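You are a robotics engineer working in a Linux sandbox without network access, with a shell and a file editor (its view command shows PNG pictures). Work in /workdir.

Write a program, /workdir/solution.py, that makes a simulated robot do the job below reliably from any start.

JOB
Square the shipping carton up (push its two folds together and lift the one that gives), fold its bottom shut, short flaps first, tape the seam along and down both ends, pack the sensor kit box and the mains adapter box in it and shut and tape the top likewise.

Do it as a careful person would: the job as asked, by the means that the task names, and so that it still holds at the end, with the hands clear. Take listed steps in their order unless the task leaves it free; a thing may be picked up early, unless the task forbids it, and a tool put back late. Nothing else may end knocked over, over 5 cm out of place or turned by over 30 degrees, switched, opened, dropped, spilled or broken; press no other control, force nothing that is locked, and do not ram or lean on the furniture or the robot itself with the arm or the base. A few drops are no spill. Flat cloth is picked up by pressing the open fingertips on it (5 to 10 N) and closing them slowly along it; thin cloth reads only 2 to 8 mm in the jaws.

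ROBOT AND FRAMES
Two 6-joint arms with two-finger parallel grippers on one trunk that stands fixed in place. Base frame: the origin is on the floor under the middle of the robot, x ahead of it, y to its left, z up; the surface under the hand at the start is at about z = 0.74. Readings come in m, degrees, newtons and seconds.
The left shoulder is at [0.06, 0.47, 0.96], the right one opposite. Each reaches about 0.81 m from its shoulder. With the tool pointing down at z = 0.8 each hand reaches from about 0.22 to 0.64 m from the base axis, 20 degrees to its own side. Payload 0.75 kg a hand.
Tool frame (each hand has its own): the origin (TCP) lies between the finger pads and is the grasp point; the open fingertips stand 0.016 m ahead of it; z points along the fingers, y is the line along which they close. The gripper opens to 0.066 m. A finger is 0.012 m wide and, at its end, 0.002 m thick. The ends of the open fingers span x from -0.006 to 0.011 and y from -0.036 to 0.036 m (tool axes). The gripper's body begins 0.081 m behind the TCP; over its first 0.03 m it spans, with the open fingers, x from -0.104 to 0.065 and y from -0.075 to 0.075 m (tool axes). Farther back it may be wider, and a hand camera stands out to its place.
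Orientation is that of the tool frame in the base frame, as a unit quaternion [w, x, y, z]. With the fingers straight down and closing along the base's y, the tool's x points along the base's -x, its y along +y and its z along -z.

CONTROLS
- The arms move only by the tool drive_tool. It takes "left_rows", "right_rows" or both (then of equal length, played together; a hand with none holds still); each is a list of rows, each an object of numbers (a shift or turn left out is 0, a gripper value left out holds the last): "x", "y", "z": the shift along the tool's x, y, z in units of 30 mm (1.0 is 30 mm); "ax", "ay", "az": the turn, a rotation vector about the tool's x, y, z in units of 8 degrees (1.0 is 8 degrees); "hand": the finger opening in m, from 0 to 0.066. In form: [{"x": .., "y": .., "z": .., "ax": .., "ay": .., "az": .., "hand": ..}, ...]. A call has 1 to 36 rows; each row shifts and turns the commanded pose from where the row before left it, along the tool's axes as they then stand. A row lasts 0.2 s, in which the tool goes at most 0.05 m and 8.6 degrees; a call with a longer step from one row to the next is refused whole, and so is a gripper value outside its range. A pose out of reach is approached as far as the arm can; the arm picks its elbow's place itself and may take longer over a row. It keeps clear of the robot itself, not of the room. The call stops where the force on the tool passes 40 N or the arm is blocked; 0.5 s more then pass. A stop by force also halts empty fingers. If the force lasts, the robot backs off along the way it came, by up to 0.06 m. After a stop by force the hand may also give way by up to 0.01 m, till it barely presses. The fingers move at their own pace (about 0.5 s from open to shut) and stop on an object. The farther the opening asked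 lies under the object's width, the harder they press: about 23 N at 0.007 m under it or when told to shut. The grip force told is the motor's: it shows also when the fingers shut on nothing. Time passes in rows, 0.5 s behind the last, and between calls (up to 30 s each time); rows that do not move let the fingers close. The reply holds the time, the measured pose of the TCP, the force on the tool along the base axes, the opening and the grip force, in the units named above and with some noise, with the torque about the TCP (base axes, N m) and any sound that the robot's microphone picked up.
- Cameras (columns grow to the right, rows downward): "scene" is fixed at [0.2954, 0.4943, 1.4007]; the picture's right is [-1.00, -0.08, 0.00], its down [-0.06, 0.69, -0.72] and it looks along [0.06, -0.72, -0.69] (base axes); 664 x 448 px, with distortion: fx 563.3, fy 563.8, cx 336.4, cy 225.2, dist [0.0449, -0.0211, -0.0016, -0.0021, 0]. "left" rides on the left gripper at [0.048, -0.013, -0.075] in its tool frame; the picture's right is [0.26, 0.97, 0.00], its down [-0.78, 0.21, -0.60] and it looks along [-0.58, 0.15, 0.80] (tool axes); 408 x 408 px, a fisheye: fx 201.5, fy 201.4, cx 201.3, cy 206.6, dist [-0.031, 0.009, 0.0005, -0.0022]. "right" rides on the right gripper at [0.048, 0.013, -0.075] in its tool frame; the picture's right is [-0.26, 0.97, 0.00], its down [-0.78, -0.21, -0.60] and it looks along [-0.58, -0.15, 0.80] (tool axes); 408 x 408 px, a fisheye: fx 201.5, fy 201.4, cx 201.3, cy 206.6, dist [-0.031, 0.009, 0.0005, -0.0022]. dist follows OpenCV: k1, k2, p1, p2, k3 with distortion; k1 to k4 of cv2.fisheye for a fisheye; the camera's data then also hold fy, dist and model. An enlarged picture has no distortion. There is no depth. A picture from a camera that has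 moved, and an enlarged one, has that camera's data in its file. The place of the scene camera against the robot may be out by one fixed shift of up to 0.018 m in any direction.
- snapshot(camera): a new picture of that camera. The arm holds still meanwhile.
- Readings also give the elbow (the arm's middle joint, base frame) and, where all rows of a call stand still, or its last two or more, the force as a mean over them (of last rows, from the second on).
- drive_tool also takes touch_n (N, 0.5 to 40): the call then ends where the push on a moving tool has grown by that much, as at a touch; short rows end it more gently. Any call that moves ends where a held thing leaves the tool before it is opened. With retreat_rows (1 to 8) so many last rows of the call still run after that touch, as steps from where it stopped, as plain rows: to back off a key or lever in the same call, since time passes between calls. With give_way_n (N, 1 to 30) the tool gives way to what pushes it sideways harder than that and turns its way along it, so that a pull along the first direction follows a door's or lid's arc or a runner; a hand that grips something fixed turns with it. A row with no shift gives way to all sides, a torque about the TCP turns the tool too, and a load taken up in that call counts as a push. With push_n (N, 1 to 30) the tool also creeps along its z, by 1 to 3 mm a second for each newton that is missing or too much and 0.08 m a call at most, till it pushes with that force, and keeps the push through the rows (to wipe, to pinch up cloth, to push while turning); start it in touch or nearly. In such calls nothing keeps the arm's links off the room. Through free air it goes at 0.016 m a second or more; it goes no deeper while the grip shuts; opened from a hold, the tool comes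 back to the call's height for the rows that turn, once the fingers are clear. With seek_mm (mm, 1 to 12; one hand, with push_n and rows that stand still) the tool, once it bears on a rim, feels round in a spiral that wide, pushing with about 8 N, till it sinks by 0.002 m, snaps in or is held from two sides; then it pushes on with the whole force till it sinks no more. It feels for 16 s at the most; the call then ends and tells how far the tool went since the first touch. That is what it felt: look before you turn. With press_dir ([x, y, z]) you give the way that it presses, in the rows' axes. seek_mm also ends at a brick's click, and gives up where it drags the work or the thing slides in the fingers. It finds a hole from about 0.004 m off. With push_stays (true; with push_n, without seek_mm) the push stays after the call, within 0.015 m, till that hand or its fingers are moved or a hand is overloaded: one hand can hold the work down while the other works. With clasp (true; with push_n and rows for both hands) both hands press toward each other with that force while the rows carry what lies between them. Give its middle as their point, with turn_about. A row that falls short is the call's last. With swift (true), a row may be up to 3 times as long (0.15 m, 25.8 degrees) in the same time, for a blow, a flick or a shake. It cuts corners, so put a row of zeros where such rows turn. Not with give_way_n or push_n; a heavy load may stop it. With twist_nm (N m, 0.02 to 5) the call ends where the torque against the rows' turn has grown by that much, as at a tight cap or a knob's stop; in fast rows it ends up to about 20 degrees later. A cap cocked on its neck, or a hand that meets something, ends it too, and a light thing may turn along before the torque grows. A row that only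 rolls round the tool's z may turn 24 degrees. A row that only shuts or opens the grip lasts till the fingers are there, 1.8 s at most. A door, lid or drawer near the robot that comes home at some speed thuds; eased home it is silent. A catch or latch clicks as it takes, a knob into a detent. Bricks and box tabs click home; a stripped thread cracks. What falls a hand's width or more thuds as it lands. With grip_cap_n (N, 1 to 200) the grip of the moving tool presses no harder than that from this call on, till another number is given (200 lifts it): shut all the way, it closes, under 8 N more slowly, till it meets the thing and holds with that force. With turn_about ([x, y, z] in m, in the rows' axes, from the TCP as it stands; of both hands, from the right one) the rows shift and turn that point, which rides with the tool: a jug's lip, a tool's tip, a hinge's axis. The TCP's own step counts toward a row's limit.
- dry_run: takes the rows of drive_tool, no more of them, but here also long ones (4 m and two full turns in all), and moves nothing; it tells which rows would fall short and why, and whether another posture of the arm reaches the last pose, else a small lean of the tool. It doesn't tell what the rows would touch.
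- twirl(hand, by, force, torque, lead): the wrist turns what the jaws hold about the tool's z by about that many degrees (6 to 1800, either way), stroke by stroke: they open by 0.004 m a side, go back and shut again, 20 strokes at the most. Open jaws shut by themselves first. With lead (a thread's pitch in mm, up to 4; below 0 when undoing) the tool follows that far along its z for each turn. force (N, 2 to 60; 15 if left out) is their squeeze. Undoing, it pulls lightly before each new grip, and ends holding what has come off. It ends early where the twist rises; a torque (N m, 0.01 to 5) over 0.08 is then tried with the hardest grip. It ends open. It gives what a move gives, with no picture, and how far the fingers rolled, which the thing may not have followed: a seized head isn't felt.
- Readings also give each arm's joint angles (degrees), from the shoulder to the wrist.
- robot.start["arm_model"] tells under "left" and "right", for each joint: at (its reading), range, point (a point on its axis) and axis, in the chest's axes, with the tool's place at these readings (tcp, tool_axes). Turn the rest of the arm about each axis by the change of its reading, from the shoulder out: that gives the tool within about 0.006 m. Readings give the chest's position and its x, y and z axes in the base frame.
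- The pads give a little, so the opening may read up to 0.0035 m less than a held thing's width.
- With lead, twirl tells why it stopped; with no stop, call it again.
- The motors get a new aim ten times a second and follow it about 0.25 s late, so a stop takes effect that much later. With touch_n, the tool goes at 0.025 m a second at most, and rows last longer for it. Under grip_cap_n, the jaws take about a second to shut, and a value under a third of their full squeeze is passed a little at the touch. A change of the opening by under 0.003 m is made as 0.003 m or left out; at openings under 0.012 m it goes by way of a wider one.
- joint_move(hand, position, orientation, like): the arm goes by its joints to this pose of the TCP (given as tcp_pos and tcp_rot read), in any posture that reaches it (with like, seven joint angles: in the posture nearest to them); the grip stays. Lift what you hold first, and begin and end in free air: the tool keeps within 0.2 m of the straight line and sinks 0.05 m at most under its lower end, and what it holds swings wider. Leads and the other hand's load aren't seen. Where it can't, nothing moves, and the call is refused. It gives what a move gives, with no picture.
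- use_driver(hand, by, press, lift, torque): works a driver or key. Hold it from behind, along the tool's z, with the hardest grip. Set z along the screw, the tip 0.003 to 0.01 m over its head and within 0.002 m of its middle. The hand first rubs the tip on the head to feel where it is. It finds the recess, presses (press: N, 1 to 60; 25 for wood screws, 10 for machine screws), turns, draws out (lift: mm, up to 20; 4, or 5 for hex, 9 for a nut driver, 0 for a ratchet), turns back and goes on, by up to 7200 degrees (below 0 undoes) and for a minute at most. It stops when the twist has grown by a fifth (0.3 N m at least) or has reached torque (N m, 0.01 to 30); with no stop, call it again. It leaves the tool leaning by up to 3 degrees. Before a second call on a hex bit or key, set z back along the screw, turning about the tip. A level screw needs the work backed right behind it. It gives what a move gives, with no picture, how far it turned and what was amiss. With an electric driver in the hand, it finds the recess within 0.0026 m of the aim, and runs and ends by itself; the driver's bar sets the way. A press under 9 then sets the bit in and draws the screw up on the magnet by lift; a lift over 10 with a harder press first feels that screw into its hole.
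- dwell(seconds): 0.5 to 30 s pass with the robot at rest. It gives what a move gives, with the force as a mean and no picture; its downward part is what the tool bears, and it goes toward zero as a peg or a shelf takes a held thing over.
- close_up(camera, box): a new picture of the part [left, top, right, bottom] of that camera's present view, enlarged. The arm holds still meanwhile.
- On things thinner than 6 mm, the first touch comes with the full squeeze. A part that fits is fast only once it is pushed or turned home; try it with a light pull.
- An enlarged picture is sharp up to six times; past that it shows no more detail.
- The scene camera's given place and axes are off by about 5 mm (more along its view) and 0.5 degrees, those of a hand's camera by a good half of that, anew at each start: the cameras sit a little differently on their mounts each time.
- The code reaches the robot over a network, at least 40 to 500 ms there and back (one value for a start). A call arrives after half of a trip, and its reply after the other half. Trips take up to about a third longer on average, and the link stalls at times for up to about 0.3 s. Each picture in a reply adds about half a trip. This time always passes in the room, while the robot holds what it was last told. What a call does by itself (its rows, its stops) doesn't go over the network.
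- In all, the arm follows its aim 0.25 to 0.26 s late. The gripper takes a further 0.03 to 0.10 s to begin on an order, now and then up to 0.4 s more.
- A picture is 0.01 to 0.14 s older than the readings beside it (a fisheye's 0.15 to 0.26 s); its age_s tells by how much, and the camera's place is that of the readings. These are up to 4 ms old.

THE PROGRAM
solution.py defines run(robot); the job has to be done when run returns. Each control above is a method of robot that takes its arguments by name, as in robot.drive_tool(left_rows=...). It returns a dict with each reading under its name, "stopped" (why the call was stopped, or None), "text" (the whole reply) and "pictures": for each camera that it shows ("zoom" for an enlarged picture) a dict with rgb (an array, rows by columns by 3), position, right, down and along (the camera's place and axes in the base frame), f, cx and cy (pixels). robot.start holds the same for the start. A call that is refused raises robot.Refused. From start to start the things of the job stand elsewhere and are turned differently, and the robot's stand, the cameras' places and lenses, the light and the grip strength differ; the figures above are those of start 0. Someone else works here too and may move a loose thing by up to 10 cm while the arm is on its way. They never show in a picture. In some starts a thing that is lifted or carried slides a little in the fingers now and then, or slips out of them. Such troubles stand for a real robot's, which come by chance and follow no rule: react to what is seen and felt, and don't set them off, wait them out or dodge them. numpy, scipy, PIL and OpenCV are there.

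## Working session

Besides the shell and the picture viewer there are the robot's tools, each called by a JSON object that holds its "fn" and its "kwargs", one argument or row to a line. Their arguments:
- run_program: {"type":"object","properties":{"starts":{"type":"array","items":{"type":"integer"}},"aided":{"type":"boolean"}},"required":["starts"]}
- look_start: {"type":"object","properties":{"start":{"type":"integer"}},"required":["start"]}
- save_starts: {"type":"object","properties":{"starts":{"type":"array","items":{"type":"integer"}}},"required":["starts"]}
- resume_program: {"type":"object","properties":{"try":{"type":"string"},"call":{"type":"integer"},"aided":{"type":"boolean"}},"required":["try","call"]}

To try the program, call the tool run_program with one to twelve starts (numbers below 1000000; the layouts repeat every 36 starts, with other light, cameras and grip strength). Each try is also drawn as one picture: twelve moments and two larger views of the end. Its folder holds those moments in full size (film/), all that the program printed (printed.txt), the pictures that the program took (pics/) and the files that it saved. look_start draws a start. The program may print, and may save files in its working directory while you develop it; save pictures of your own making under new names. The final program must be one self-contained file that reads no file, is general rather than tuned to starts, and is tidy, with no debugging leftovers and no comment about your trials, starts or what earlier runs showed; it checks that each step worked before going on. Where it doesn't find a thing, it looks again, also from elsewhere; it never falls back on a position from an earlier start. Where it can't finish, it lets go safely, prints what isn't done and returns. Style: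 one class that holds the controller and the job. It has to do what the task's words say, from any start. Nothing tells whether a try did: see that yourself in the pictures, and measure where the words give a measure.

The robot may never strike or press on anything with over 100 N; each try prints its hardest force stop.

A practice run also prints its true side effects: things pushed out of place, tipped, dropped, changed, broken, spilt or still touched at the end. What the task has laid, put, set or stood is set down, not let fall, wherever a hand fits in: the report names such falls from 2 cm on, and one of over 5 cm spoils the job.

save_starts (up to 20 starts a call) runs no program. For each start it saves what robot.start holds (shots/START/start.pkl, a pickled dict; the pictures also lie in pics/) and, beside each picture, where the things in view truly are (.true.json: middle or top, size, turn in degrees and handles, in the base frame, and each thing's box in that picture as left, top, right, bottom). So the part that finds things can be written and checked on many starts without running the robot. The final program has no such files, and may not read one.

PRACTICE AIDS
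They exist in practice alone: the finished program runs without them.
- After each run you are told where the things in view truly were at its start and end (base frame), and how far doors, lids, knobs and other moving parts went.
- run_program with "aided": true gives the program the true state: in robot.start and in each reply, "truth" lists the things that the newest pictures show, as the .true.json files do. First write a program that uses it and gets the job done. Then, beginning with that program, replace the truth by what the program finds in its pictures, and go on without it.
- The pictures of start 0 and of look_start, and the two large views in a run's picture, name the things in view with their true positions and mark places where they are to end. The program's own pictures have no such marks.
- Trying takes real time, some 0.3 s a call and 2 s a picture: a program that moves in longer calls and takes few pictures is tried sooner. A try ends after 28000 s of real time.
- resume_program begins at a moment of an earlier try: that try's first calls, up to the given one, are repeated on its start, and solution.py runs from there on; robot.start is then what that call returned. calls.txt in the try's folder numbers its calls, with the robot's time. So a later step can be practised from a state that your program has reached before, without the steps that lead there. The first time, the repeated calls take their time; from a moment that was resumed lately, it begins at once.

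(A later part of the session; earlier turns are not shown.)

View /workdir/tmp/m.png

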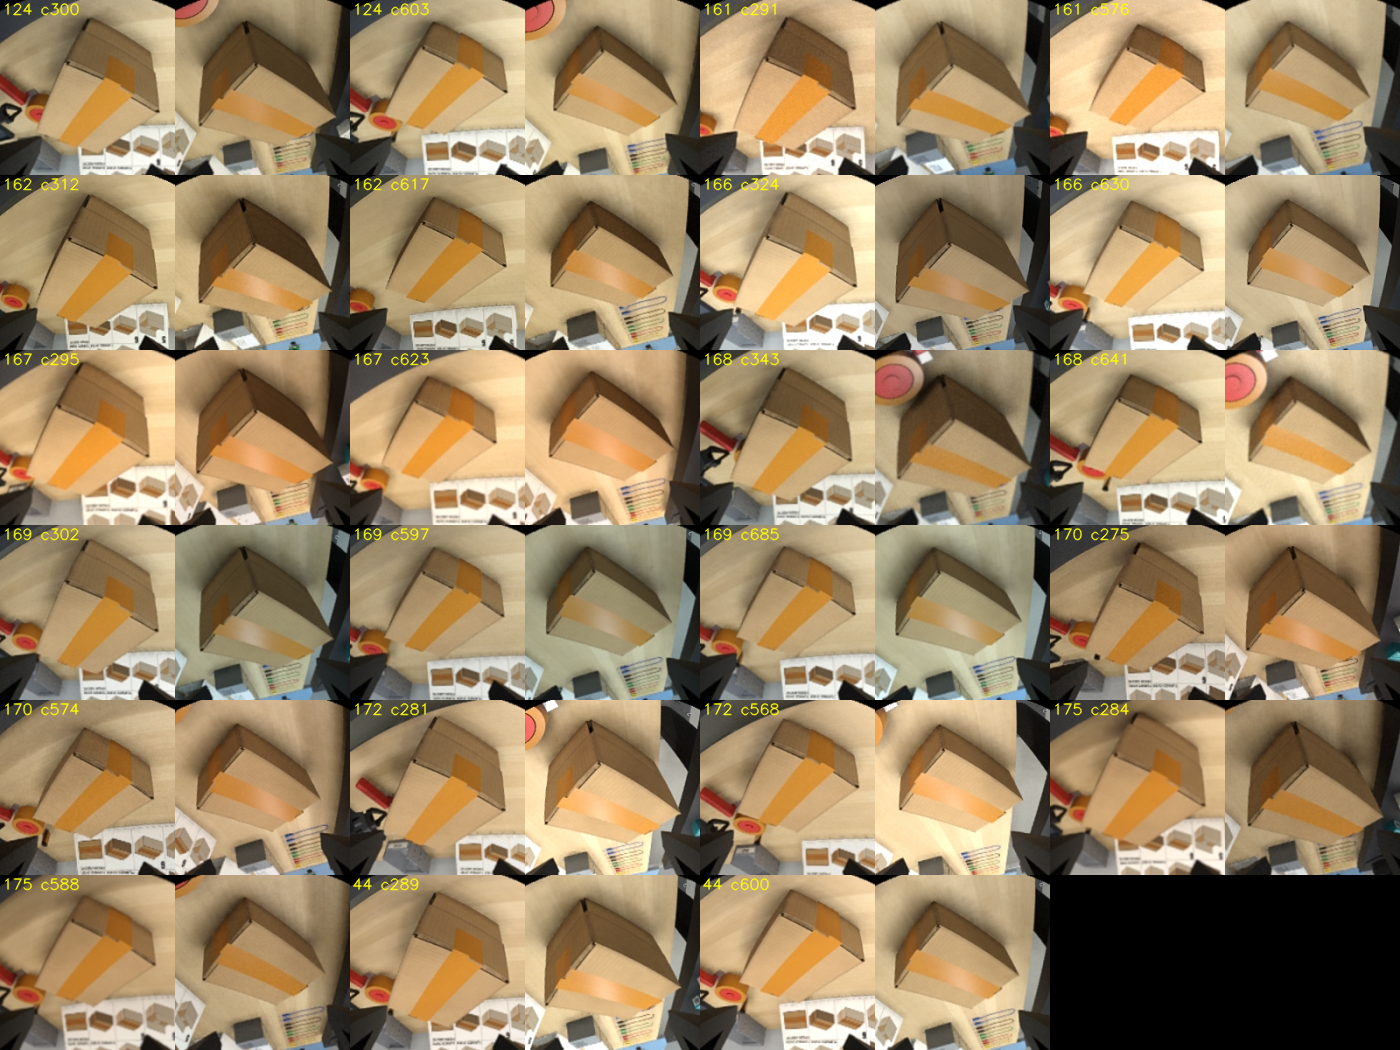

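```bash
cd /workdir && sed -n 1,700p solution.py
```

```text
"""Square up, tape, pack and seal a shipping carton with two soft-jointed arms.

The hand cameras first calibrate the joints and find the things; the two boxes wait on the robot's deck while the
carton is opened, shut and taped at its bottom, and turned over. Every step is checked in new pictures, and after a
mishap the robot frees its hands, looks again and repeats the step."""

from contextlib import suppress
from functools import partial
from itertools import cycle, product

import numpy as np
import cv2
from scipy.linalg import block_diag
from scipy.spatial.transform import Rotation

X, Y, Z = np.eye(3)
HANDS = ("left", "right")
SIDE = {"left": 1, "right": -1}
ATTEMPTS = 5

# The arm: link lengths (m), joint ranges (degrees) and the fingertips' lead over the TCP.
ELBOW = np.array([0.0596, 0.0, 0.3])
FOREARM, HAND, TIP = 0.3, 0.1998, 0.016
JOINTS = [0, 1, 3, 4, 5, 6]
LOW = np.array([-175.0, -104, 2, -175, -105, -175]) + 2
HIGH = np.array([175.0, 70, 178, 175, 126, 175]) - 2
STIFFNESS = np.array([45.0, 230, 200, 60, 45, 10.5])
LAG = np.array([0.2, 0.55, 0.42, 0.1, 0.2, 0.3])
SAG = np.array([0.0, 0.35, 0.3, 0.3, 0.0, -0.3])
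TABLE, DECK = 0.74, 0.833

# The carton's frame: x along the seam to the robot's left, y across it to the near side, origin amid the walls.
LONG, WIDE, LOW_HINGE, HIGH_HINGE, FLAP, SKIN = 0.107, 0.0765, 0.0465, 0.0505, 0.075, 0.002
FLAPS = {"left": X, "right": -X, "near": Y, "far": -Y}
MIDDLE_HEIGHT = {"lying": TABLE + WIDE + SKIN, "inverted": TABLE + HIGH_HINGE + FLAP, "upright": TABLE + HIGH_HINGE + SKIN}
KIT, ADAPTER, GUN, PACK = "sensor kit box", "mains adapter box", "tape gun", "flat carton"
BOXES = {ADAPTER: np.array([0.082, 0.05, 0.04]), KIT: np.array([0.11, 0.054, 0.04])}
BOX_BALLS = np.array([(along, 0, 0, 0.032) for along in (-0.03, 0, 0.03)])

# The tape gun's frame: origin amid its handle, x towards the roller, z along the roller's axle.
TAIL, GRASP, ROLL, ROLLER = np.array([(-0.042, 0, 0), (0.038, 0, -0.003), (0.1255, 0.027, 0), (0.23, -0.033, 0)])
NOSE = np.array([0.244, 0, -0.028])
GUN_BALLS = np.array([(-0.045, 0, 0, 0.022), (-0.005, 0, 0, 0.022), (*ROLL, 0.062),
                      (0.19, -0.02, 0, 0.033), (0.226, -0.028, 0, 0.028)])


class Trouble(Exception):
    """A step that could not be done."""


class Astray(Trouble):
    """A move that the arm could not follow."""


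def require(condition, trouble):
    if not condition:
        raise Trouble(trouble)


def vec(*values):
    return np.array(values, float)


def unit(v):
    return np.asarray(v, float) / np.linalg.norm(v)


def wrap(degrees, period=360):
    return (degrees + period / 2) % period - period / 2


def turn(axis, degrees):
    """Rotation matrices about base axis 0, 1 or 2, for one angle or an array of them."""
    a = np.radians(degrees)
    R = np.zeros(np.shape(a) + (3, 3))
    i, j = (axis + 1) % 3, (axis + 2) % 3
    R[..., axis, axis] = 1
    R[..., i, i] = R[..., j, j] = np.cos(a)
    R[..., j, i] = np.sin(a)
    R[..., i, j] = -np.sin(a)
    return R


def rotvec(R):
    return Rotation.from_matrix(R).as_rotvec()


def rotation(v):
    return Rotation.from_rotvec(v).as_matrix()


def heading(degrees):
    return turn(2, degrees)[:, 0]


def bearing(v):
    return float(np.degrees(np.arctan2(v[1], v[0])))


def aim(yaw, pitch, roll=0):
    """Tool axes: pointing along `yaw`, `pitch` below the level; at roll 0 the camera bracket is on top."""
    return turn(2, yaw) @ turn(1, 90 + pitch) @ turn(2, roll)


def tips_at(point, R):
    """The tool pose that puts the fingertips at a point."""
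    return np.asarray(point, float) - TIP * R[:, 2], R


def blend(a, b, t):
    return a[0] + (b[0] - a[0]) * t, rotation(rotvec(b[1] @ a[1].T) * t) @ a[1]


def block(centre, size, R=np.eye(3)):
    """A cuboid to keep clear of."""
    return np.asarray(centre, float), np.asarray(size, float) / 2, R


def gap_to(solid, points):
    centre, half, R = solid
    d = np.abs((points - centre) @ R) - half
    return np.linalg.norm(np.maximum(d, 0), axis=-1) + np.minimum(d.max(axis=-1), 0)


def steps(a, b, shift, degrees, whole=True):
    """How many steps of at most this shift and turn lead from one pose to another."""
    angle = np.degrees(np.arccos(np.clip((np.sum(a[1] * b[1]) - 1) / 2, -1, 1)))
    count = max(np.linalg.norm(b[0] - a[0]) / shift, angle / degrees)
    return max(1, int(np.ceil(count))) if whole else count


def between(poses):
    """The poses with others filled in between them."""
    filled = [poses[0]]
    for a, b in zip(poses, poses[1:]):
        parts = steps(a, b, 0.04, 12)
        filled += [blend(a, b, (k + 1) / parts) for k in range(parts)]
    return filled


def least(choices):
    """The lowest score among some hands' chosen ways."""
    return min(choice[3] for choice in choices)


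def flap_frame(name, angle):
    """In the carton's frame: the middle of an upper flap's hinge, and its axes along, away from and off the hinge."""
    out, a = FLAPS[name], np.radians(angle)
    hinge = out * (LONG, WIDE, 0) + Z * (LOW_HINGE if out[0] else HIGH_HINGE)
    return hinge, np.column_stack([np.cross(Z, out), Z * np.cos(a) - out * np.sin(a), out * np.cos(a) + Z * np.sin(a)])


GUN_TOOL = aim(0, 51, 180)
# How the gun can lie: its axes at yaw 0, and its handle's height over the table.
LIES = {"face up": (np.eye(3), 0.029), "face down": (turn(0, 180), 0.029),
        "on its roll": (turn(1, -21) @ turn(0, -90), 0.033), "on its roller": (turn(1, -7) @ turn(0, 90), 0.018)}
# Opening the flat carton: the angle of its short walls, and the push along them (N).
OPENING = [(11, 6), (11, 9), (11, 12), (25, 11), (40, 9), (55, 7), (72, 6), (92, 6), (108, 6), (124, 5), (108, 5), (92, 4)]
SHORT_FOLD = (0, 25, 50, 75, 100, 122)
# How a box goes in: its middle along the seam and over the table, and how far the hand leans to the left.
SET_DOWN = {ADAPTER: [(-0.03, 0.22, 18), (-0.035, 0.08, 18), (-0.052, 0.039, 18)],
            KIT: [(-0.015, 0.22, 14), (0, 0.13, 5), (0.015, 0.08, 0), (0.015, 0.047, 0), (0, 0.044, 0), (0, 0.028, 0)]}
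SEAM = [(along, across, HIGH_HINGE + SKIN) for along in np.linspace(-0.09, 0.09, 5) for across in (-0.008, 0.008)]
# The roller's way: its axle along the seam and up, the gun's lean ahead, and the push along the seam and up (N).
TAPE_START = [(-0.16, 0.012, -40, 0, 0), (-0.135, 0.012, -40, 0, 0)]
TAPE_UP = [(-0.1213, 0.012, -40, 5, 0), (-0.1213, 0.027, -40, 5, 1.5), (-0.1213, 0.043, -34, 5, 1.5)]
TAPE_ON = [(-0.1213, 0.055, -26, 2.5, 1.5), (-0.1213, 0.069, -20, 0.5, 1.5), (-0.105, 0.07, -15, 1, 0),
           (-0.095, 0.0648, -10, 1, -5), (-0.06, 0.0648, 0, 1, -6), (-0.02, 0.0648, 15, 1, -6)]
TAPE_OFF = [(0.01, 0.0648, 19, 1, -6), (0.04, 0.0648, 23, 1, -5.5), (0.07, 0.0648, 28, 1, -5), (0.095, 0.0648, 38, 0.5, -4.5)]
TAPE_EDGE = [(0.112, 0.063, 46, 0.5, -3)] + [(along, 0.054, 53, 0, -1) for along in (0.122, 0.13, 0.138, 0.146)]
TAPE_DOWN = [(0.1213, 0.05, 57, -5.5, -1), (0.1213, 0.04, 62, -6.5, 0), (0.1213, 0.028, 62, -6.5, 0)]
TAPE_CUT = [(0.1213, 0.022, 62, -6.5, 0), (0.1213, 0.023, 52, -4, 0), (0.1213, 0.024, 44, -4, 0), (0.1213, 0.024, 37, -3, 0)]
TAPE_CLEAR = [(0.155, 0.029, 38, 0, 0), (0.15, 0.09, 25, 0, 0), (-0.08, 0.11, 0, 0, 0)]
# Where else to look for the carton: changes of its x, y and yaw, the least first.
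NEARBY = sorted(product((0, 0.045, -0.045, 0.09, -0.09), (0, 0.045, -0.045, 0.09, -0.09), (0, 22, -22, 45, -45)),
                key=lambda move: np.hypot(*move[:2]) + 0.002 * abs(move[2]))


# ---- seeing: a view is a hand camera's picture; a shape is a thing's faces and the dark lines on it

def pixels(view, points):
    """Where points show in a fisheye view."""
    c = (points - view["position"]) @ view["axes"].T
    r = np.hypot(c[..., 0], c[..., 1]) + 1e-9
    a = np.arctan2(r, c[..., 2])
    scale = a * np.polyval([*view["dist"][::-1], 1], a * a) / r
    return np.stack([view["cx"] + view["f"] * c[..., 0] * scale, view["cy"] + view["fy"] * c[..., 1] * scale], -1)


def sample(view, uv):
    """The colours at an array of picture places."""
    flat = uv.reshape(-1, uv.shape[-2], 2).astype(np.float32)
    colours = cv2.remap(view["colour"], flat, None, cv2.INTER_LINEAR, borderMode=cv2.BORDER_REPLICATE)
    return colours.reshape(*uv.shape[:-1], 3)


def in_sight(view, points):
    """Which points lie within the view and behind no part of the robot."""
    ray = points - view["position"]
    far = np.linalg.norm(ray, axis=-1, keepdims=True)
    ray = ray / far
    seen = ray @ view["axes"][2] > np.cos(np.radians(55))
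    centres, radii = view["robot"]
    offsets = centres - view["position"]
    along = ray @ offsets.T
    hidden = (np.sum(offsets ** 2, 1) - along ** 2 < radii ** 2) & (along > 0) & (along < far)
    return seen & ~hidden.any(-1)


def behind(faces, eye, points):
    """Which points a face hides; a face is a parallelogram, given by its corners."""
    corner, a, b = faces[:, 0], faces[:, 1] - faces[:, 0], faces[:, 3] - faces[:, 0]
    ray = points - eye
    matrix = np.stack(np.broadcast_arrays(a, b, -ray[:, None]), -1) + 1e-9 * np.eye(3)
    u, v, t = np.moveaxis(np.linalg.solve(matrix, np.broadcast_to(eye - corner, matrix.shape[:-1])[..., None])[..., 0], -1, 0)
    ahead = (1 - t) * np.linalg.norm(ray, axis=1)[:, None]
    return ((abs(u - 0.5) < 0.51) & (abs(v - 0.5) < 0.51) & (t > 0) & (ahead > 0.004)).any(1)


def plate(corner, a, b):
    return [corner, corner + a, corner + a + b, corner + b]


def sides(outline):
    return [(outline[i - 1], outline[i]) for i in range(len(outline))]


def cuboid(centre, size, R):
    """A cuboid's top and side faces, and its edges."""
    low = plate(centre - R @ size / 2, R[:, 0] * size[0], R[:, 1] * size[1])
    up = R[:, 2] * size[2]
    top = [p + up for p in low]
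    return [top] + [plate(p, q - p, up) for p, q in sides(low)], sides(top) + sides(low) + list(zip(low, top))


def edge_marks(view, ends, dark, reach):
    """For short stretches of outline: their normals, and the offsets and strengths of the best edges beside them."""
    tangent = ends[:, 1] - ends[:, 0]
    normal = tangent[:, ::-1] * (-1, 1) / np.linalg.norm(tangent, axis=1)[:, None]
    line = ends[:, None, 0] + tangent[:, None] * np.linspace(0.05, 0.95, 9)[:, None]
    offsets = np.arange(-reach - 3, reach + 3.1, 0.5)
    profile = sample(view, line[:, :, None] + normal[:, None, None] * offsets[:, None]).mean(1)
    profile /= profile.mean(1, keepdims=True)
    step = profile[:, 8:-4] - profile[:, 4:-8]
    light = profile.mean(-1)
    ridge = np.maximum(np.minimum(light[:, 12:], light[:, :-12]) - light[:, 6:-6], 0)
    strength = np.where(dark[:, None], ridge, np.sqrt(step.mean(-1) ** 2 + 4 * step.var(-1)))
    before, middle, after = strength[:, :-2], strength[:, 1:-1], strength[:, 2:]
    peaks = np.where((middle > before) & (middle >= after), middle, 0)
    place = offsets[7:-7] + 0.25 * np.clip((after - before) / (2 * middle - before - after + 1e-9), -1, 1)
    best = np.argsort(-peaks, axis=1)[:, :6]
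    height = np.take_along_axis(peaks, best, 1) ** 2
    return normal, np.take_along_axis(place, best, 1), height / (height + 0.04 ** 2)


def outline(views, shape, values):
    """A shape's faces, edges and which of those are dark lines, for each view.

    The last values are six for each view: by how much its hand is turned about the tips (degrees) and shifted."""
    faces, edges, lines = shape(values[:-6 * len(views)])
    dark = np.arange(len(edges) + len(lines)) >= len(edges)
    return [[view["tips"] + (np.array(part) - view["tips"] - error[3:]) @ rotation(np.radians(error[:3]))
             for part in (faces, edges + lines)] + [dark]
            for view, error in zip(views, values[-6 * len(views):].reshape(-1, 6))]


def edge_terms(view, faces, edges, dark, nudged, reach):
    """The edges found beside the visible outline, and how far each of the nudged outlines moves towards them."""
    parts = np.clip(np.linalg.norm(np.diff(pixels(view, edges), axis=1), axis=-1)[:, 0] / 12, 1, 25).astype(int)
    which = np.repeat(np.arange(len(edges)), parts)
    shares = np.concatenate([(np.arange(n)[:, None] + (0, 1, 0.5)) / n for n in parts])[..., None]
    spots = edges[which, :1] * (1 - shares) + edges[which, 1:] * shares
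    uv = pixels(view, spots)
    keep = in_sight(view, spots).all(1) & ~behind(faces, view["position"], spots[:, 2])
    keep &= np.linalg.norm(uv[:, 1] - uv[:, 0], axis=1) > 3
    if not keep.any():
        return np.zeros((0, len(nudged))), np.zeros((0, 6)), np.zeros((0, 6))
    which, shares, uv = which[keep], shares[keep, 2], uv[keep]
    normal, place, weight = edge_marks(view, uv, dark[which], reach)
    moved = pixels(view, nudged[:, which, 0] * (1 - shares) + nudged[:, which, 1] * shares) - uv[:, 2]
    return np.sum(moved * normal, -1).T, place, weight


def align(views, shape, prior, scatter, reaches=(20, 8, 4)):
    """Fit a shape to the edges in some views, from prior values and their covariance.

    Gives the fitted values, their covariance and the share of the outline that was found."""
    count = len(prior)
    root = np.linalg.cholesky(scatter + 1e-14 * np.eye(count))
    x, random = np.zeros(count), np.random.default_rng(0)
    for reach in reaches:
        nudged = [outline(views, shape, prior + root @ (x + nudge)) for nudge in 0.01 * np.eye(count)]
        terms = [edge_terms(view, *lines, np.array([other[i][1] for other in nudged]), reach)
                 for i, (view, lines) in enumerate(zip(views, outline(views, shape, prior + root @ x)))]
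        J, place, weight = map(np.concatenate, zip(*terms))
        if len(J) < 8:
            return prior, scatter, 0.0
        J = J / 0.01
        tries = random.normal(size=(60, count))
        tries *= (np.linspace(0, 1, 60) * np.minimum(1.5, reach / np.abs(tries @ J.T).max(1)))[:, None]
        for blur in np.geomspace(reach / 5, 0.9, 10):
            match = weight * np.exp(-0.5 * ((place - (tries @ J.T)[..., None]) / blur) ** 2)
            trust = match / (match.sum(-1, keepdims=True) + 0.15) / (3 * blur ** 2)
            firmness = (J.T * trust.sum(-1)[:, None]) @ J + np.eye(count)
            tries = np.linalg.solve(firmness, ((trust * place).sum(-1) @ J - x)[..., None])[..., 0]
        found = match.max(-1)
        best = np.argmax(np.log(found + 0.15).sum(1) / 3 - 0.5 * np.sum((x + tries) ** 2, 1))
        x = x + tries[best]
    return prior + root @ x, root @ np.linalg.inv(firmness[best]) @ root.T, found[best].mean()


def finger_shape(p, R):
    corners = np.array([(0.0137, 0.0443, -0.008), (0.0091, 0.0331, 0.016), (-0.0002, 0.0323, 0.016),
                        (-0.0129, 0.0357, -0.02)])
    edges = [edge for s in (-1, 1) for edge in sides(p + (corners * (1, s, 1)) @ R.T)[1:]]
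    return lambda v: ([plate(p + R[:, 2], X, Y)], edges, [])


def box_shape(name, floor, screens):
    def shape(v):
        faces, edges = cuboid(vec(v[0], v[1], floor + BOXES[name][2] / 2), BOXES[name], turn(2, v[2]))
        return [*faces, *screens], edges, []
< truncated lines 323-420 >
...), bare & (seen > 0), seen > 0]).astype(np.float32)
    span = np.arange(-50, 51) * CELL
    patch = np.stack(np.meshgrid(span, span, [0.0], indexing="ij"), -1)[:, :, 0]
    yaws, scores = np.arange(0, 180, 6), []
    for yaw in yaws:
        core, inside, around = (footprint(name, patch @ turn(2, yaw), margin) for margin in (-0.03, 0, 0.025))
        sums = np.array([cv2.filter2D(layers, -1, (mask / mask.sum()).astype(np.float32), borderType=cv2.BORDER_CONSTANT)
                         for mask in (inside & ~core, around & ~inside)])
        on, beside = sums / np.maximum(sums[..., 2:], 0.05)
        shown = np.clip(sums[..., 2].min(0), 0, 1)
        scores.append((on[..., 0] - beside[..., 0]) * np.minimum(beside[..., 1] / 0.7, 1) * np.sqrt(shown))
    scores, found = np.array(scores), []
    for _ in range(count):
        k, i, j = np.unravel_index(scores.argmax(), scores.shape)
        found.append((vec(*GRID[i, j, :2], yaws[k]), scores[k, i, j]))
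        scores[:, np.linalg.norm(GRID - GRID[i, j], axis=-1) < 0.04] = -1
    return found


class Packer:
    """The controller of both arms and their cameras, and the job that it does."""

    def __init__(self, robot):
        self.robot = robot
        self.state = robot.start
        self.shoulder = {h: vec(0.06, 0.47 * SIDE[h], 0.96) for h in HANDS}
        self.offset = {h: np.zeros(6) for h in HANDS}
        self.command = {h: self.reading(h)[1] for h in HANDS}
        self.in_step = {h: False for h in HANDS}
        self.target = {h: self.joints(h) for h in HANDS}
        self.bias = {h: np.zeros(6) for h in HANDS}
        self.trend = {h: np.zeros(6) for h in HANDS}
        self.push = {h: np.zeros(3) for h in HANDS}
        self.working_point = {h: TIP * Z for h in HANDS}
        self.solids = {"deck": block((-0.13, 0, DECK - 0.2), (0.6, 1.6, 0.4))}
        self.held = {}
        self.bumps = {h: [] for h in HANDS}
        self.heard = ""
        self.random = np.random.default_rng(0)
        self.mount = {h: np.zeros(3) for h in HANDS}
        one_arm = np.diag([0.6, 0.5, 0.6, 2.7, 1.2, 2.8]) ** 2
        self.doubt = block_diag(one_arm, one_arm)
        self.things, self.edge = {}, None
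        self.lie = "face up"
        self.solids["unknown"] = block((0.55, 0, TABLE), (0.7, 1.6, 0.26))
        self.stance, self.flaps, self.shear = "flat", dict.fromkeys(FLAPS, 0.0), 0.0
        self.place = self.carton = self.gun_in_hand = self.gun_seen = None
        self.last_seen, self.views, self.packed = [], [], set()
        self.pitches = cycle((58, 54, 61))
        self.gun_home, self.steer, self.firmness = None, 0.0, 1.0
        self.strip_laid, self.torn, self.rips = False, False, 0

    # ---- readings

    def call(self, name, **arguments):
        reply = getattr(self.robot, name)(**arguments)
        if "left_tcp_pos" in reply:
            self.state = reply
        self.heard += reply["text"].partition("heard:")[2].partition("\n")[0]
        for h in HANDS if reply.get("stopped") else ():
            self.push[h] = np.zeros(3)
            self.start_over(h, np.zeros(6))
        return reply

    def start_over(self, hand, lead):
        """Go on from where the arm is, its command taken to lie `lead` degrees from its joints' readings."""
        self.target[hand], self.command[hand] = self.joints(hand), self.forward(hand, self.reading(hand)[0] + lead)
        self.bias[hand], self.in_step[hand] = np.zeros(6), False

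    def reading(self, hand):
        """The joint angles and the tool's pose as the motors tell them."""
        w, x, y, z = self.state[hand + "_tcp_rot"]
        pose = vec(*self.state[hand + "_tcp_pos"]), Rotation.from_quat([x, y, z, w]).as_matrix()
        return vec(*self.state[hand + "_joint angles"])[JOINTS], pose

    def corrected(self, hand, q, pose):
        """The tool's true pose at a reading, by the joint offsets that the calibration has found."""
        (p0, R0), (p1, R1) = self.forward(hand, q), self.forward(hand, q + self.offset[hand])
        return pose[0] + p1 - p0, R1 @ R0.T @ pose[1]

    def pose(self, hand):
        return self.corrected(hand, *self.reading(hand))

    def tips(self, hand):
        p, R = self.pose(hand)
        return p + TIP * R[:, 2]

    def joints(self, hand):
        return self.reading(hand)[0] + self.offset[hand]

    def opening(self, hand):
        return self.state[hand + "_grip_width"]

    def has_lost(self, hand):
        return hand in self.held and self.opening(hand) < self.held[hand]["width"] - 0.006

    def goal(self, hand):
        return self.forward(hand, self.target[hand])

    # ---- kinematics

    def links(self, hand, q):
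        """Elbow, wrist, TCP, tool axes and joint axes for one set of joint angles or an array of them."""
        q = np.asarray(q, float)
        s = -SIDE[hand]
        R1 = turn(2, s * q[..., 0])
        R2 = R1 @ turn(1, q[..., 1])
        R3 = R2 @ turn(1, q[..., 2])
        R4 = R3 @ turn(2, s * q[..., 3])
        R = R4 @ turn(1, q[..., 4]) @ turn(2, s * q[..., 5])
        elbow = self.shoulder[hand] + R2 @ ELBOW
        wrist = elbow + FOREARM * R3[..., 2]
        axes = [s * R1[..., 2], R1[..., 1], R1[..., 1], s * R3[..., 2], R4[..., 1], s * R[..., 2]]
        return elbow, wrist, wrist + HAND * R[..., 2], R, axes

    def forward(self, hand, q):
        return self.links(hand, q)[2:4]

    def levers(self, hand, q, point):
        """For each joint, its axis and how far it shifts a point of the tool per radian."""
        elbow, wrist, tcp, R, axes = self.links(hand, q)
        pivots = np.array([self.shoulder[hand]] * 2 + [elbow] + [wrist] * 3)
        return np.array(axes), np.cross(axes, tcp + R @ point - pivots)

    def yielding(self, hand, q, force):
        """How far the soft joints give (degrees) when the hand's working point presses with a force."""
        return np.degrees(self.levers(hand, q, self.working_point[hand])[1] @ force / STIFFNESS)

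    def spare(self, hand, q):
        """How many degrees joint angles keep from the joints' limits and from a straight wrist or elbow."""
        q = q - self.offset[hand]
        return min((q - LOW).min(), (HIGH - q).min(), np.abs(q[..., 4]).min() - 8, (q[..., 2].min() - 21) / 2.5)

    def inverse(self, hand, pose, bend):
        """Joint angles for a pose with the wrist bent to the side `bend` (+1 or -1); None if out of reach."""
        p, R = pose
        s = -SIDE[hand]
        w = p - HAND * R[:, 2] - self.shoulder[hand]
        upper, lean = np.linalg.norm(ELBOW), np.arctan2(ELBOW[0], ELBOW[2])
        c = (w @ w - upper ** 2 - FOREARM ** 2) / (2 * upper * FOREARM)
        if abs(c) > 0.99:
            return None
        e = np.arccos(c)
        q2 = np.arctan2(np.hypot(w[0], w[1]), w[2]) - np.arctan2(FOREARM * np.sin(e), upper + FOREARM * c) - lean
        M = (turn(2, bearing(w)) @ turn(1, np.degrees(q2 + e + lean))).T @ R
        q = np.degrees([s * np.arctan2(w[1], w[0]), q2, e + lean,
                        s * np.arctan2(bend * M[1, 2], bend * M[0, 2]),
                        bend * np.arccos(np.clip(M[2, 2], -1, 1)),
                        s * np.arctan2(bend * M[2, 1], -bend * M[2, 0])])
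        return q if self.spare(hand, q) >= 0 else None

    def follow(self, hand, poses, bend):
        """Joint angles along a row of close poses; None if the wrist would jump or a pose is out of reach."""
        path = []
        for pose in poses:
            q = self.inverse(hand, pose, bend)
            if q is None or (path and np.abs(q - path[-1]).max() > 60):
                return None
            path.append(q)

    # ---- keeping clear

    def spheres(self, hand, q, width=None, loaded=True):
        """Balls that cover the hand, its load and the arm: centres (..., n, 3) and radii."""
        y = (self.opening(hand) if width is None else width) / 2
        fingers = [(0, s * (y + out), z, r) for s in (-1, 1)
                   for out, z, r in ((0.001, 0.009, 0.007), (0.004, -0.008, 0.011), (0.008, -0.03, 0.017),
                                     (0.012, -0.058, 0.024))]
        body = [(0, -0.056, -0.092, 0.021), (0, 0.056, -0.092, 0.021), (0, 0, -0.1, 0.035),
                (0.047, -0.013 * SIDE[hand], -0.088, 0.02), (-0.08, 0, -0.1, 0.028), (-0.05, 0, -0.125, 0.028),
                (0, 0, -0.15, 0.035)]
        local = np.vstack([fingers, body, *([self.held[hand]["balls"]] if loaded and hand in self.held else [])])
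        elbow, wrist, tcp, R, _ = self.links(hand, q)
        tool = tcp[..., None, :] + np.einsum("...ij,nj->...ni", R, local[:, :3])
        arm = [wrist + (elbow - wrist) * t for t in np.linspace(0, 1, 6)]
        arm += [elbow + (self.shoulder[hand] - elbow) * t for t in (0.25, 0.5, 0.75, 1)]
        return np.concatenate([tool, np.stack(arm, -2)], -2), np.r_[local[:, 3], [0.038] * 6, [0.05] * 4]

    def clearance(self, hand, q, ignore=(), width=None):
        """The least distance of the arm at each set of joint angles from the known things and from the robot."""
        points, radii = self.spheres(hand, q, width, "load" not in ignore)
        low = slice(8 * ("table" in ignore), -2)
        gaps = [(points[..., low, 2] - TABLE - radii[low]).min(-1)]
        gaps += [(gap_to(solid, points) - radii).min(-1) for name, solid in self.solids.items() if name not in ignore]
        pairs = [(points[..., 8:-10, :], radii[8:-10], points[..., -8:, :], radii[-8:] - 0.02)]
        if "mate" not in ignore:
            mate = HANDS[hand == "left"]
            pairs.append((points, radii, *self.spheres(mate, self.target[mate])))
        for a, ra, b, rb in pairs:
            apart = np.linalg.norm(a[..., :, None, :] - b[..., None, :, :], axis=-1) - ra[:, None] - rb
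            gaps.append(apart.min((-1, -2)))
        return np.min(gaps, axis=0)

    def choose(self, options, ignore=(), width=None, bends=(1, -1)):
        """Of (hand, poses, merit) options, the one that its arm goes through most freely: hand, poses, bend, score."""
        best = None, None, None, 0
        for hand, way, merit in sorted(options, key=lambda option: -option[2]):
            for bend in bends if 12 * merit > best[3] else ():
                path = self.follow(hand, between(way), bend)
                if path is not None:
                    gap = self.clearance(hand, path, ["mate", *ignore], width).min()
                    detour = np.abs(path[0] - self.target[hand]).max() / (600 if hand in self.held else 4000)
                    bumps = sum(np.abs(path - q).max(1).min() < 12 for q in self.bumps[hand])
                    score = min(self.spare(hand, path) + 2, 1000 * gap, 12) * merit * (1 - detour) * 0.3 ** bumps
                    if score > best[3]:
                        best = hand, way, bend, score
        return best

    def route(self, hand, end):
        """Corners in joint space from where the arm is to `end`, clear of everything known."""
        start = self.target[hand]
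        weight = vec(1.0, 1.0, 0.8, 0.4, 0.5, 0.25)
        ends = self.clearance(hand, np.array([start, end]))

        def free(a, b):
            q = np.linspace(a, b, int(np.abs((b - a) * weight).max() / 1.5) + 2)
            need = 0.04
            for at, gap in zip((start, end), ends):
                need = np.minimum(need, gap - 0.002 + 0.001 * np.linalg.norm((q - at) * weight, axis=1))
            turn_with_straight_wrist = np.mean(np.abs(q[:, 4]) < 14) * abs(b[3] - a[3])
            return turn_with_straight_wrist < 20 and np.all(self.clearance(hand, q) >= need)

        line = [blend(self.forward(hand, start), self.forward(hand, end), t) for t in np.linspace(0, 1, 17)]
        arcs = (self.follow(hand, [(p + Z * lift * np.sin(np.pi * k / 16), R) for k, (p, R) in enumerate(line)], np.sign(end[4]))
                for lift in (0, 0.03, 0.06, 0.1, 0.14) if hand in self.held and start[4] * end[4] > 0)
        for corners in (*arcs, [start, end]):
            if corners is not None and all(map(free, corners, corners[1:])):
                return corners
        trees = [[(start, None)], [(end, None)]]
        for attempt in range(1500):
            mine, theirs = trees[attempt % 2], trees[1 - attempt % 2]
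            base = mine[self.random.integers(len(mine))][0]
            q = base + self.random.normal(0, 12, 6) / weight + vec(0, -6, -3, 0, 0, 0)
            q = np.clip(q, np.maximum(LOW, vec(-40, -70, 20, -175, -105, -175)), HIGH)
            near = min(mine, key=lambda node: np.linalg.norm((node[0] - q) * weight))
            if not free(near[0], q):
                continue
            mine.append((q, near))
            near = min(theirs, key=lambda node: np.linalg.norm((node[0] - q) * weight))
            if free(q, near[0]):
                halves = []
                for node in (mine[-1], near)[::1 - 2 * (attempt % 2)]:
                    halves.append([])
                    while node:
                        halves[-1].append(node[0])
                        node = node[1]
                corners = halves[0][::-1] + halves[1]
                for _ in range(40):
                    i = self.random.integers(1, len(corners) - 1) if len(corners) > 2 else 0
                    for share in (1, 0.5, 0.2) if i else ():
                        q = corners[i] + share * ((corners[i - 1] + corners[i + 1]) / 2 - corners[i])
                        if free(corners[i - 1], q) and free(q, corners[i + 1]):
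                            corners[i:i + 1] = [] if share == 1 else [q]
                            break
                return corners
        raise Trouble(f"no clear way for the {hand} arm")

    # ---- moving

    def play(self, paths, grip=None, push=None, **options):
        """Run joint paths of equal length. `push` gives the force that a hand is to press with at each point."""
        count = len(next(iter(paths.values())))
        poses = {}
        for h, path in paths.items():
            aims = []
            for q, force in zip(path, np.broadcast_to((push or {}).get(h, self.push[h]), (count, 3))):
                self.trend[h] = np.clip(self.trend[h] + (q - self.target[h]) / 0.15, -1, 1)
                self.target[h], self.push[h] = q, force
                aims.append(q - self.offset[h] + self.bias[h] + LAG * self.trend[h] - SAG + self.yielding(h, q, force))
            poses[h] = [self.command[h]] + list(zip(*self.forward(h, np.clip(aims, LOW - 1.5, HIGH + 1.5))))
        rows = {h: [] for h in paths}
        for i in range(count):
            parts = max(steps(poses[h][i], poses[h][i + 1], 0.048, 8.4) for h in paths)
            for h in paths:
                for k in range(parts):
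                    (p0, R0), (p, R) = (blend(poses[h][i], poses[h][i + 1], t / parts) for t in (k, k + 1))
                    step = np.r_[R0.T @ (p - p0) / 0.03, np.degrees(rotvec(R0.T @ R)) / 8]
                    rows[h].append(dict(zip(("x", "y", "z", "ax", "ay", "az"), step.tolist())))
        for h in paths:
            self.command[h] = poses[h][-1]
```

```bash
cd /workdir && cp solution.py hist/final2.py && grep -n "open(\|import \|print(" solution.py
```

```text
7:from contextlib import suppress
8:from functools import partial
9:from itertools import cycle, product
11:import numpy as np
12:import cv2
13:from scipy.linalg import block_diag
14:from scipy.spatial.transform import Rotation
410:def footprint(name, points, margin=0.0):
425:        core, inside, around = (footprint(name, patch @ turn(2, yaw), margin) for margin in (-0.03, 0, 0.025))
1936:                print(f"Could not {what}: {trouble}.")
1961:        print("Not done: " + "; ".join(what for what, _ in steps) + "." if steps else "The carton is packed and taped.")
```

{"fn": "run_program", "kwargs": {
  "starts": [145,146,147,148,149,150,151,152,153,154,155,171]
}}

```text
start 145: the program ran to its end; ended at 1149 s after 582 calls; force stops 0; side effects: none; picture: runs/125_start145/film.png
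truly, at the start (base frame, m): sensor kit box middle [0.577, 0.056, 0.76], turned 149.0 degrees; shipping carton inside top [0.36, -0.11, 0.818], turned -115.0 degrees; mains adapter box middle [0.334, 0.047, 0.76], turned 2.0 degrees; shipping carton left bottom flap middle [0.337, -0.065, 0.748], turned to 0.0 degrees (shut 90.0, open 0.0); blue patch plug middle [0.422, 0.198, 0.746], turned -90.0 degrees; shipping carton back wall middle [0.337, -0.264, 0.751], turned to 178.0 degrees (shut 90.0, open 0.0); blue patch lead middle [0.313, 0.222, 0.743]; shipping carton front bottom flap middle [0.32, -0.091, 0.742], turned to 0.0 degrees (shut 90.0, open 0.0); shipping carton back bottom flap middle [0.257, -0.227, 0.751], turned to 0.0 degrees (shut 90.0, open 0.0); shipping carton right wall middle [0.324, -0.292, 0.744], turned to 2.0 degrees (shut 90.0, open 0.0); shipping carton left wall middle [0.414, -0.102, 0.748], turned to 2.0 degrees (shut 90.0, open 0.0); shipping carton back top flap middle [0.417, -0.302, 0.751], turned to 0.0 degrees (shut 90.0, open 0.0); blue patch plug middle [0.422, 0.246, 0.746], turned -90.0 degrees; shipping carton right bottom flap middle [0.247, -0.255, 0.744], turned to -0.0 degrees (shut 90.0, open 0.0); shipping carton right top flap middle [0.401, -0.328, 0.744], turned to -0.0 degrees (shut 90.0, open 0.0); shipping carton front top flap middle [0.481, -0.167, 0.742], turned to 0.0 degrees (shut 90.0, open 0.0)
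truly, at the end (base frame, m): shipping carton middle [0.451, -0.098, 0.792], turned -54.0 degrees; shipping carton back top flap middle [0.361, -0.171, 0.843], turned to 90.1 degrees (shut 90.0, open 0.0); shipping carton right top flap middle [0.429, -0.203, 0.839], turned to 90.0 degrees (shut 90.0, open 0.0); shipping carton back wall middle [0.33, -0.193, 0.792], turned to 92.5 degrees (shut 90.0, open 0.0); black patch lead middle [0.313, 0.326, 0.743]; black patch plug middle [0.422, 0.35, 0.746], turned -90.0 degrees; green patch plug middle [0.422, 0.406, 0.746], turned -90.0 degrees; shipping carton right wall middle [0.453, -0.233, 0.792], turned to 87.5 degrees (shut 90.0, open 0.0); black patch plug middle [0.422, 0.302, 0.746], turned -90.0 degrees; shipping carton front top flap middle [0.42, -0.121, 0.843], turned to 90.3 degrees (shut 90.0, open 0.0); blue patch lead middle [0.313, 0.222, 0.743]; blue patch plug middle [0.422, 0.246, 0.746], turned -90.0 degrees; shipping carton left top flap middle [0.35, -0.088, 0.829], turned to 104.7 degrees (shut 90.0, open 0.0); red tape gun middle [0.478, -0.439, 0.769], turned 22.0 degrees; blue patch plug middle [0.422, 0.198, 0.746], turned -90.0 degrees; shipping carton left wall middle [0.327, -0.059, 0.792], turned to 87.5 degrees (shut 90.0, open 0.0)
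truly, parts that move: shipping carton left bottom flap turns from 90 (shut) to 0 (open) degrees: 0 at the start, 0 to 172 on the way, 89.7 at the end; shipping carton back wall turns from 90 (shut) to 0 (open) degrees: 178 at the start, 49.2 to 178 on the way, 92.5 at the end; shipping carton front bottom flap turns from 90 (shut) to 0 (open) degrees: 0 at the start, -1.4 to 90.4 on the way, 90 at the end; shipping carton back bottom flap turns from 90 (shut) to 0 (open) degrees: 0 at the start, -1.4 to 90.6 on the way, 90 at the end; shipping carton right wall turns from 90 (shut) to 0 (open) degrees: 2 at the start, 2 to 130.8 on the way, 87.5 at the end; shipping carton left wall turns from 90 (shut) to 0 (open) degrees: 2 at the start, 2 to 130.8 on the way, 87.5 at the end; shipping carton back top flap turns from 90 (shut) to 0 (open) degrees: 0 at the start, -67.7 to 90.9 on the way, 90.1 at the end; shipping carton right bottom flap turns from 90 (shut) to 0 (open) degrees: -0 at the start, -0 to 172 on the way, 89.7 at the end
The carton is packed and taped.

start 146: the program ran to its end; ended at 1079 s after 584 calls; force stops 0; side effects: none; picture: runs/125_start146/film.png
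truly, at the start (base frame, m): sensor kit box middle [0.597, 0.17, 0.76], turned -23.0 degrees; shipping carton inside top [0.387, -0.061, 0.818], turned -93.0 degrees; mains adapter box middle [0.41, 0.118, 0.76], turned -165.0 degrees; shipping carton left bottom flap middle [0.348, -0.029, 0.748], turned to 0.0 degrees (shut 90.0, open 0.0); shipping carton front bottom flap middle [0.343, -0.059, 0.742], turned to 0.0 degrees (shut 90.0, open 0.0); shipping carton back bottom flap middle [0.336, -0.209, 0.751], turned to 0.0 degrees (shut 90.0, open 0.0); blue patch plug middle [0.422, 0.248, 0.746], turned -90.0 degrees; blue patch lead middle [0.313, 0.272, 0.743]; shipping carton left wall middle [0.433, -0.033, 0.748], turned to 2.0 degrees (shut 90.0, open 0.0); shipping carton right bottom flap middle [0.339, -0.239, 0.744], turned to -0.0 degrees (shut 90.0, open 0.0); blue patch plug middle [0.422, 0.296, 0.746], turned -90.0 degrees; shipping carton back wall middle [0.425, -0.213, 0.751], turned to 178.0 degrees (shut 90.0, open 0.0); shipping carton right wall middle [0.423, -0.243, 0.744], turned to 2.0 degrees (shut 90.0, open 0.0); black patch plug middle [0.422, 0.352, 0.746], turned -90.0 degrees; shipping carton left top flap middle [0.517, -0.037, 0.748], turned to 0.0 degrees (shut 90.0, open 0.0); shipping carton front top flap middle [0.52, -0.067, 0.742], turned to 0.0 degrees (shut 90.0, open 0.0)
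truly, at the end (base frame, m): shipping carton middle [0.428, -0.105, 0.792], turned -55.0 degrees; shipping carton back top flap middle [0.338, -0.177, 0.843], turned to 90.1 degrees (shut 90.0, open 0.0); shipping carton right top flap middle [0.406, -0.209, 0.839], turned to 90.0 degrees (shut 90.0, open 0.0); shipping carton back wall middle [0.307, -0.199, 0.792], turned to 92.5 degrees (shut 90.0, open 0.0); shipping carton right wall middle [0.429, -0.239, 0.792], turned to 87.5 degrees (shut 90.0, open 0.0); shipping carton front top flap middle [0.397, -0.127, 0.843], turned to 90.3 degrees (shut 90.0, open 0.0); blue patch lead middle [0.313, 0.272, 0.743]; blue patch plug middle [0.422, 0.296, 0.746], turned -90.0 degrees; red tape gun middle [0.438, -0.46, 0.769], turned 14.0 degrees; shipping carton left top flap middle [0.328, -0.094, 0.829], turned to 104.7 degrees (shut 90.0, open 0.0); blue patch plug middle [0.422, 0.248, 0.746], turned -90.0 degrees; shipping carton left wall middle [0.306, -0.065, 0.792], turned to 87.5 degrees (shut 90.0, open 0.0); fuse pack middle [0.269, -0.672, 0.757], turned 178.0 degrees
truly, parts that move: shipping carton left bottom flap turns from 90 (shut) to 0 (open) degrees: 0 at the start, 0 to 172 on the way, 89.7 at the end; shipping carton front bottom flap turns from 90 (shut) to 0 (open) degrees: 0 at the start, -1.5 to 90.4 on the way, 90 at the end; shipping carton back bottom flap turns from 90 (shut) to 0 (open) degrees: 0 at the start, -1.5 to 90.4 on the way, 90 at the end; shipping carton left wall turns from 90 (shut) to 0 (open) degrees: 2 at the start, 2 to 125.5 on the way, 87.5 at the end; shipping carton right bottom flap turns from 90 (shut) to 0 (open) degrees: -0 at the start, -0 to 172 on the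 way, 89.7 at the end; shipping carton back wall turns from 90 (shut) to 0 (open) degrees: 178 at the start, 54.5 to 178 on the way, 92.5 at the end; shipping carton right wall turns from 90 (shut) to 0 (open) degrees: 2 at the start, 2 to 125.5 on the way, 87.5 at the end; shipping carton left top flap turns from 90 (shut) to 0 (open) degrees: 0 at the start, 0 to 172 on the way, 104.7 at the end
The carton is packed and taped.

start 147: the program ran to its end; ended at 1289 s after 693 calls; force stops 0; side effects: none; picture: runs/125_start147/film.png
truly, at the start (base frame, m): sensor kit box middle [0.423, 0.161, 0.76], turned -7.0 degrees; shipping carton inside top [0.276, -0.08, 0.818], turned -62.0 degrees; mains adapter box middle [0.566, 0.133, 0.76], turned -2.0 degrees; burnt power module middle [0.341, 0.89, 0.749], turned -84.0 degrees; shipping carton left wall middle [0.301, -0.033, 0.748], turned to 2.0 degrees (shut 90.0, open 0.0); shipping carton left top flap middle [0.376, 0.007, 0.748], turned to 0.0 degrees (shut 90.0, open 0.0); shipping carton front top flap middle [0.394, -0.018, 0.742], turned to 0.0 degrees (shut 90.0, open 0.0); shipping carton left bottom flap middle [0.226, -0.073, 0.748], turned to 0.0 degrees (shut 90.0, open 0.0); shipping carton back wall middle [0.385, -0.192, 0.751], turned to 178.0 degrees (shut 90.0, open 0.0); shipping carton front bottom flap middle [0.237, -0.101, 0.742], turned to 0.0 degrees (shut 90.0, open 0.0); shipping carton back top flap middle [0.464, -0.151, 0.751], turned to 0.0 degrees (shut 90.0, open 0.0); shipping carton back bottom flap middle [0.306, -0.234, 0.751], turned to 0.0 degrees (shut 90.0, open 0.0); shipping carton right wall middle [0.399, -0.219, 0.744], turned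 to 2.0 degrees (shut 90.0, open 0.0); long thumb nut middle [0.34, 1.006, 0.797], turned -90.0 degrees; shipping carton right top flap middle [0.474, -0.179, 0.744], turned to -0.0 degrees (shut 90.0, open 0.0); shipping carton right bottom flap middle [0.324, -0.259, 0.744], turned to -0.0 degrees (shut 90.0, open 0.0)
truly, at the end (base frame, m): shipping carton back top flap middle [0.36, -0.176, 0.843], turned to 90.1 degrees (shut 90.0, open 0.0); shipping carton right top flap middle [0.427, -0.21, 0.839], turned to 90.0 degrees (shut 90.0, open 0.0); shipping carton back wall middle [0.328, -0.198, 0.792], turned to 92.4 degrees (shut 90.0, open 0.0); blue patch lead middle [0.313, 0.272, 0.743]; shipping carton right wall middle [0.45, -0.241, 0.792], turned to 87.6 degrees (shut 90.0, open 0.0); blue patch plug middle [0.422, 0.296, 0.746], turned -90.0 degrees; shipping carton front top flap middle [0.421, -0.128, 0.843], turned to 90.3 degrees (shut 90.0, open 0.0); blue patch plug middle [0.422, 0.248, 0.746], turned -90.0 degrees; shipping carton left top flap middle [0.353, -0.093, 0.829], turned to 104.7 degrees (shut 90.0, open 0.0); red tape gun middle [0.45, -0.508, 0.769], turned 15.0 degrees; shipping carton left wall middle [0.331, -0.064, 0.792], turned to 87.6 degrees (shut 90.0, open 0.0); fuse pack middle [0.269, -0.672, 0.757], turned 178.0 degrees
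truly, parts that move: shipping carton left wall turns from 90 (shut) to 0 (open) degrees: 2 at the start, 2 to 127.6 on the way, 87.6 at the end; shipping carton left top flap turns from 90 (shut) to 0 (open) degrees: 0 at the start, 0 to 172 on the way, 104.7 at the end; shipping carton front top flap turns from 90 (shut) to 0 (open) degrees: 0 at the start, -69.2 to 90.4 on the way, 90.3 at the end; shipping carton left bottom flap turns from 90 (shut) to 0 (open) degrees: 0 at the start, 0 to 172 on the way, 90.5 at the end; shipping carton back wall turns from 90 (shut) to 0 (open) degrees: 178 at the start, 52.4 to 178 on the way, 92.4 at the end; shipping carton front bottom flap turns from 90 (shut) to 0 (open) degrees: 0 at the start, -1.5 to 90.4 on the way, 90 at the end; shipping carton back top flap turns from 90 (shut) to 0 (open) degrees: 0 at the start, -63.9 to 90.8 on the way, 90.1 at the end; shipping carton back bottom flap turns from 90 (shut) to 0 (open) degrees: 0 at the start, -1.5 to 90.4 on the way, 90 at the end
Could not tape its top: the tape broke on the way.
The carton is packed and taped.

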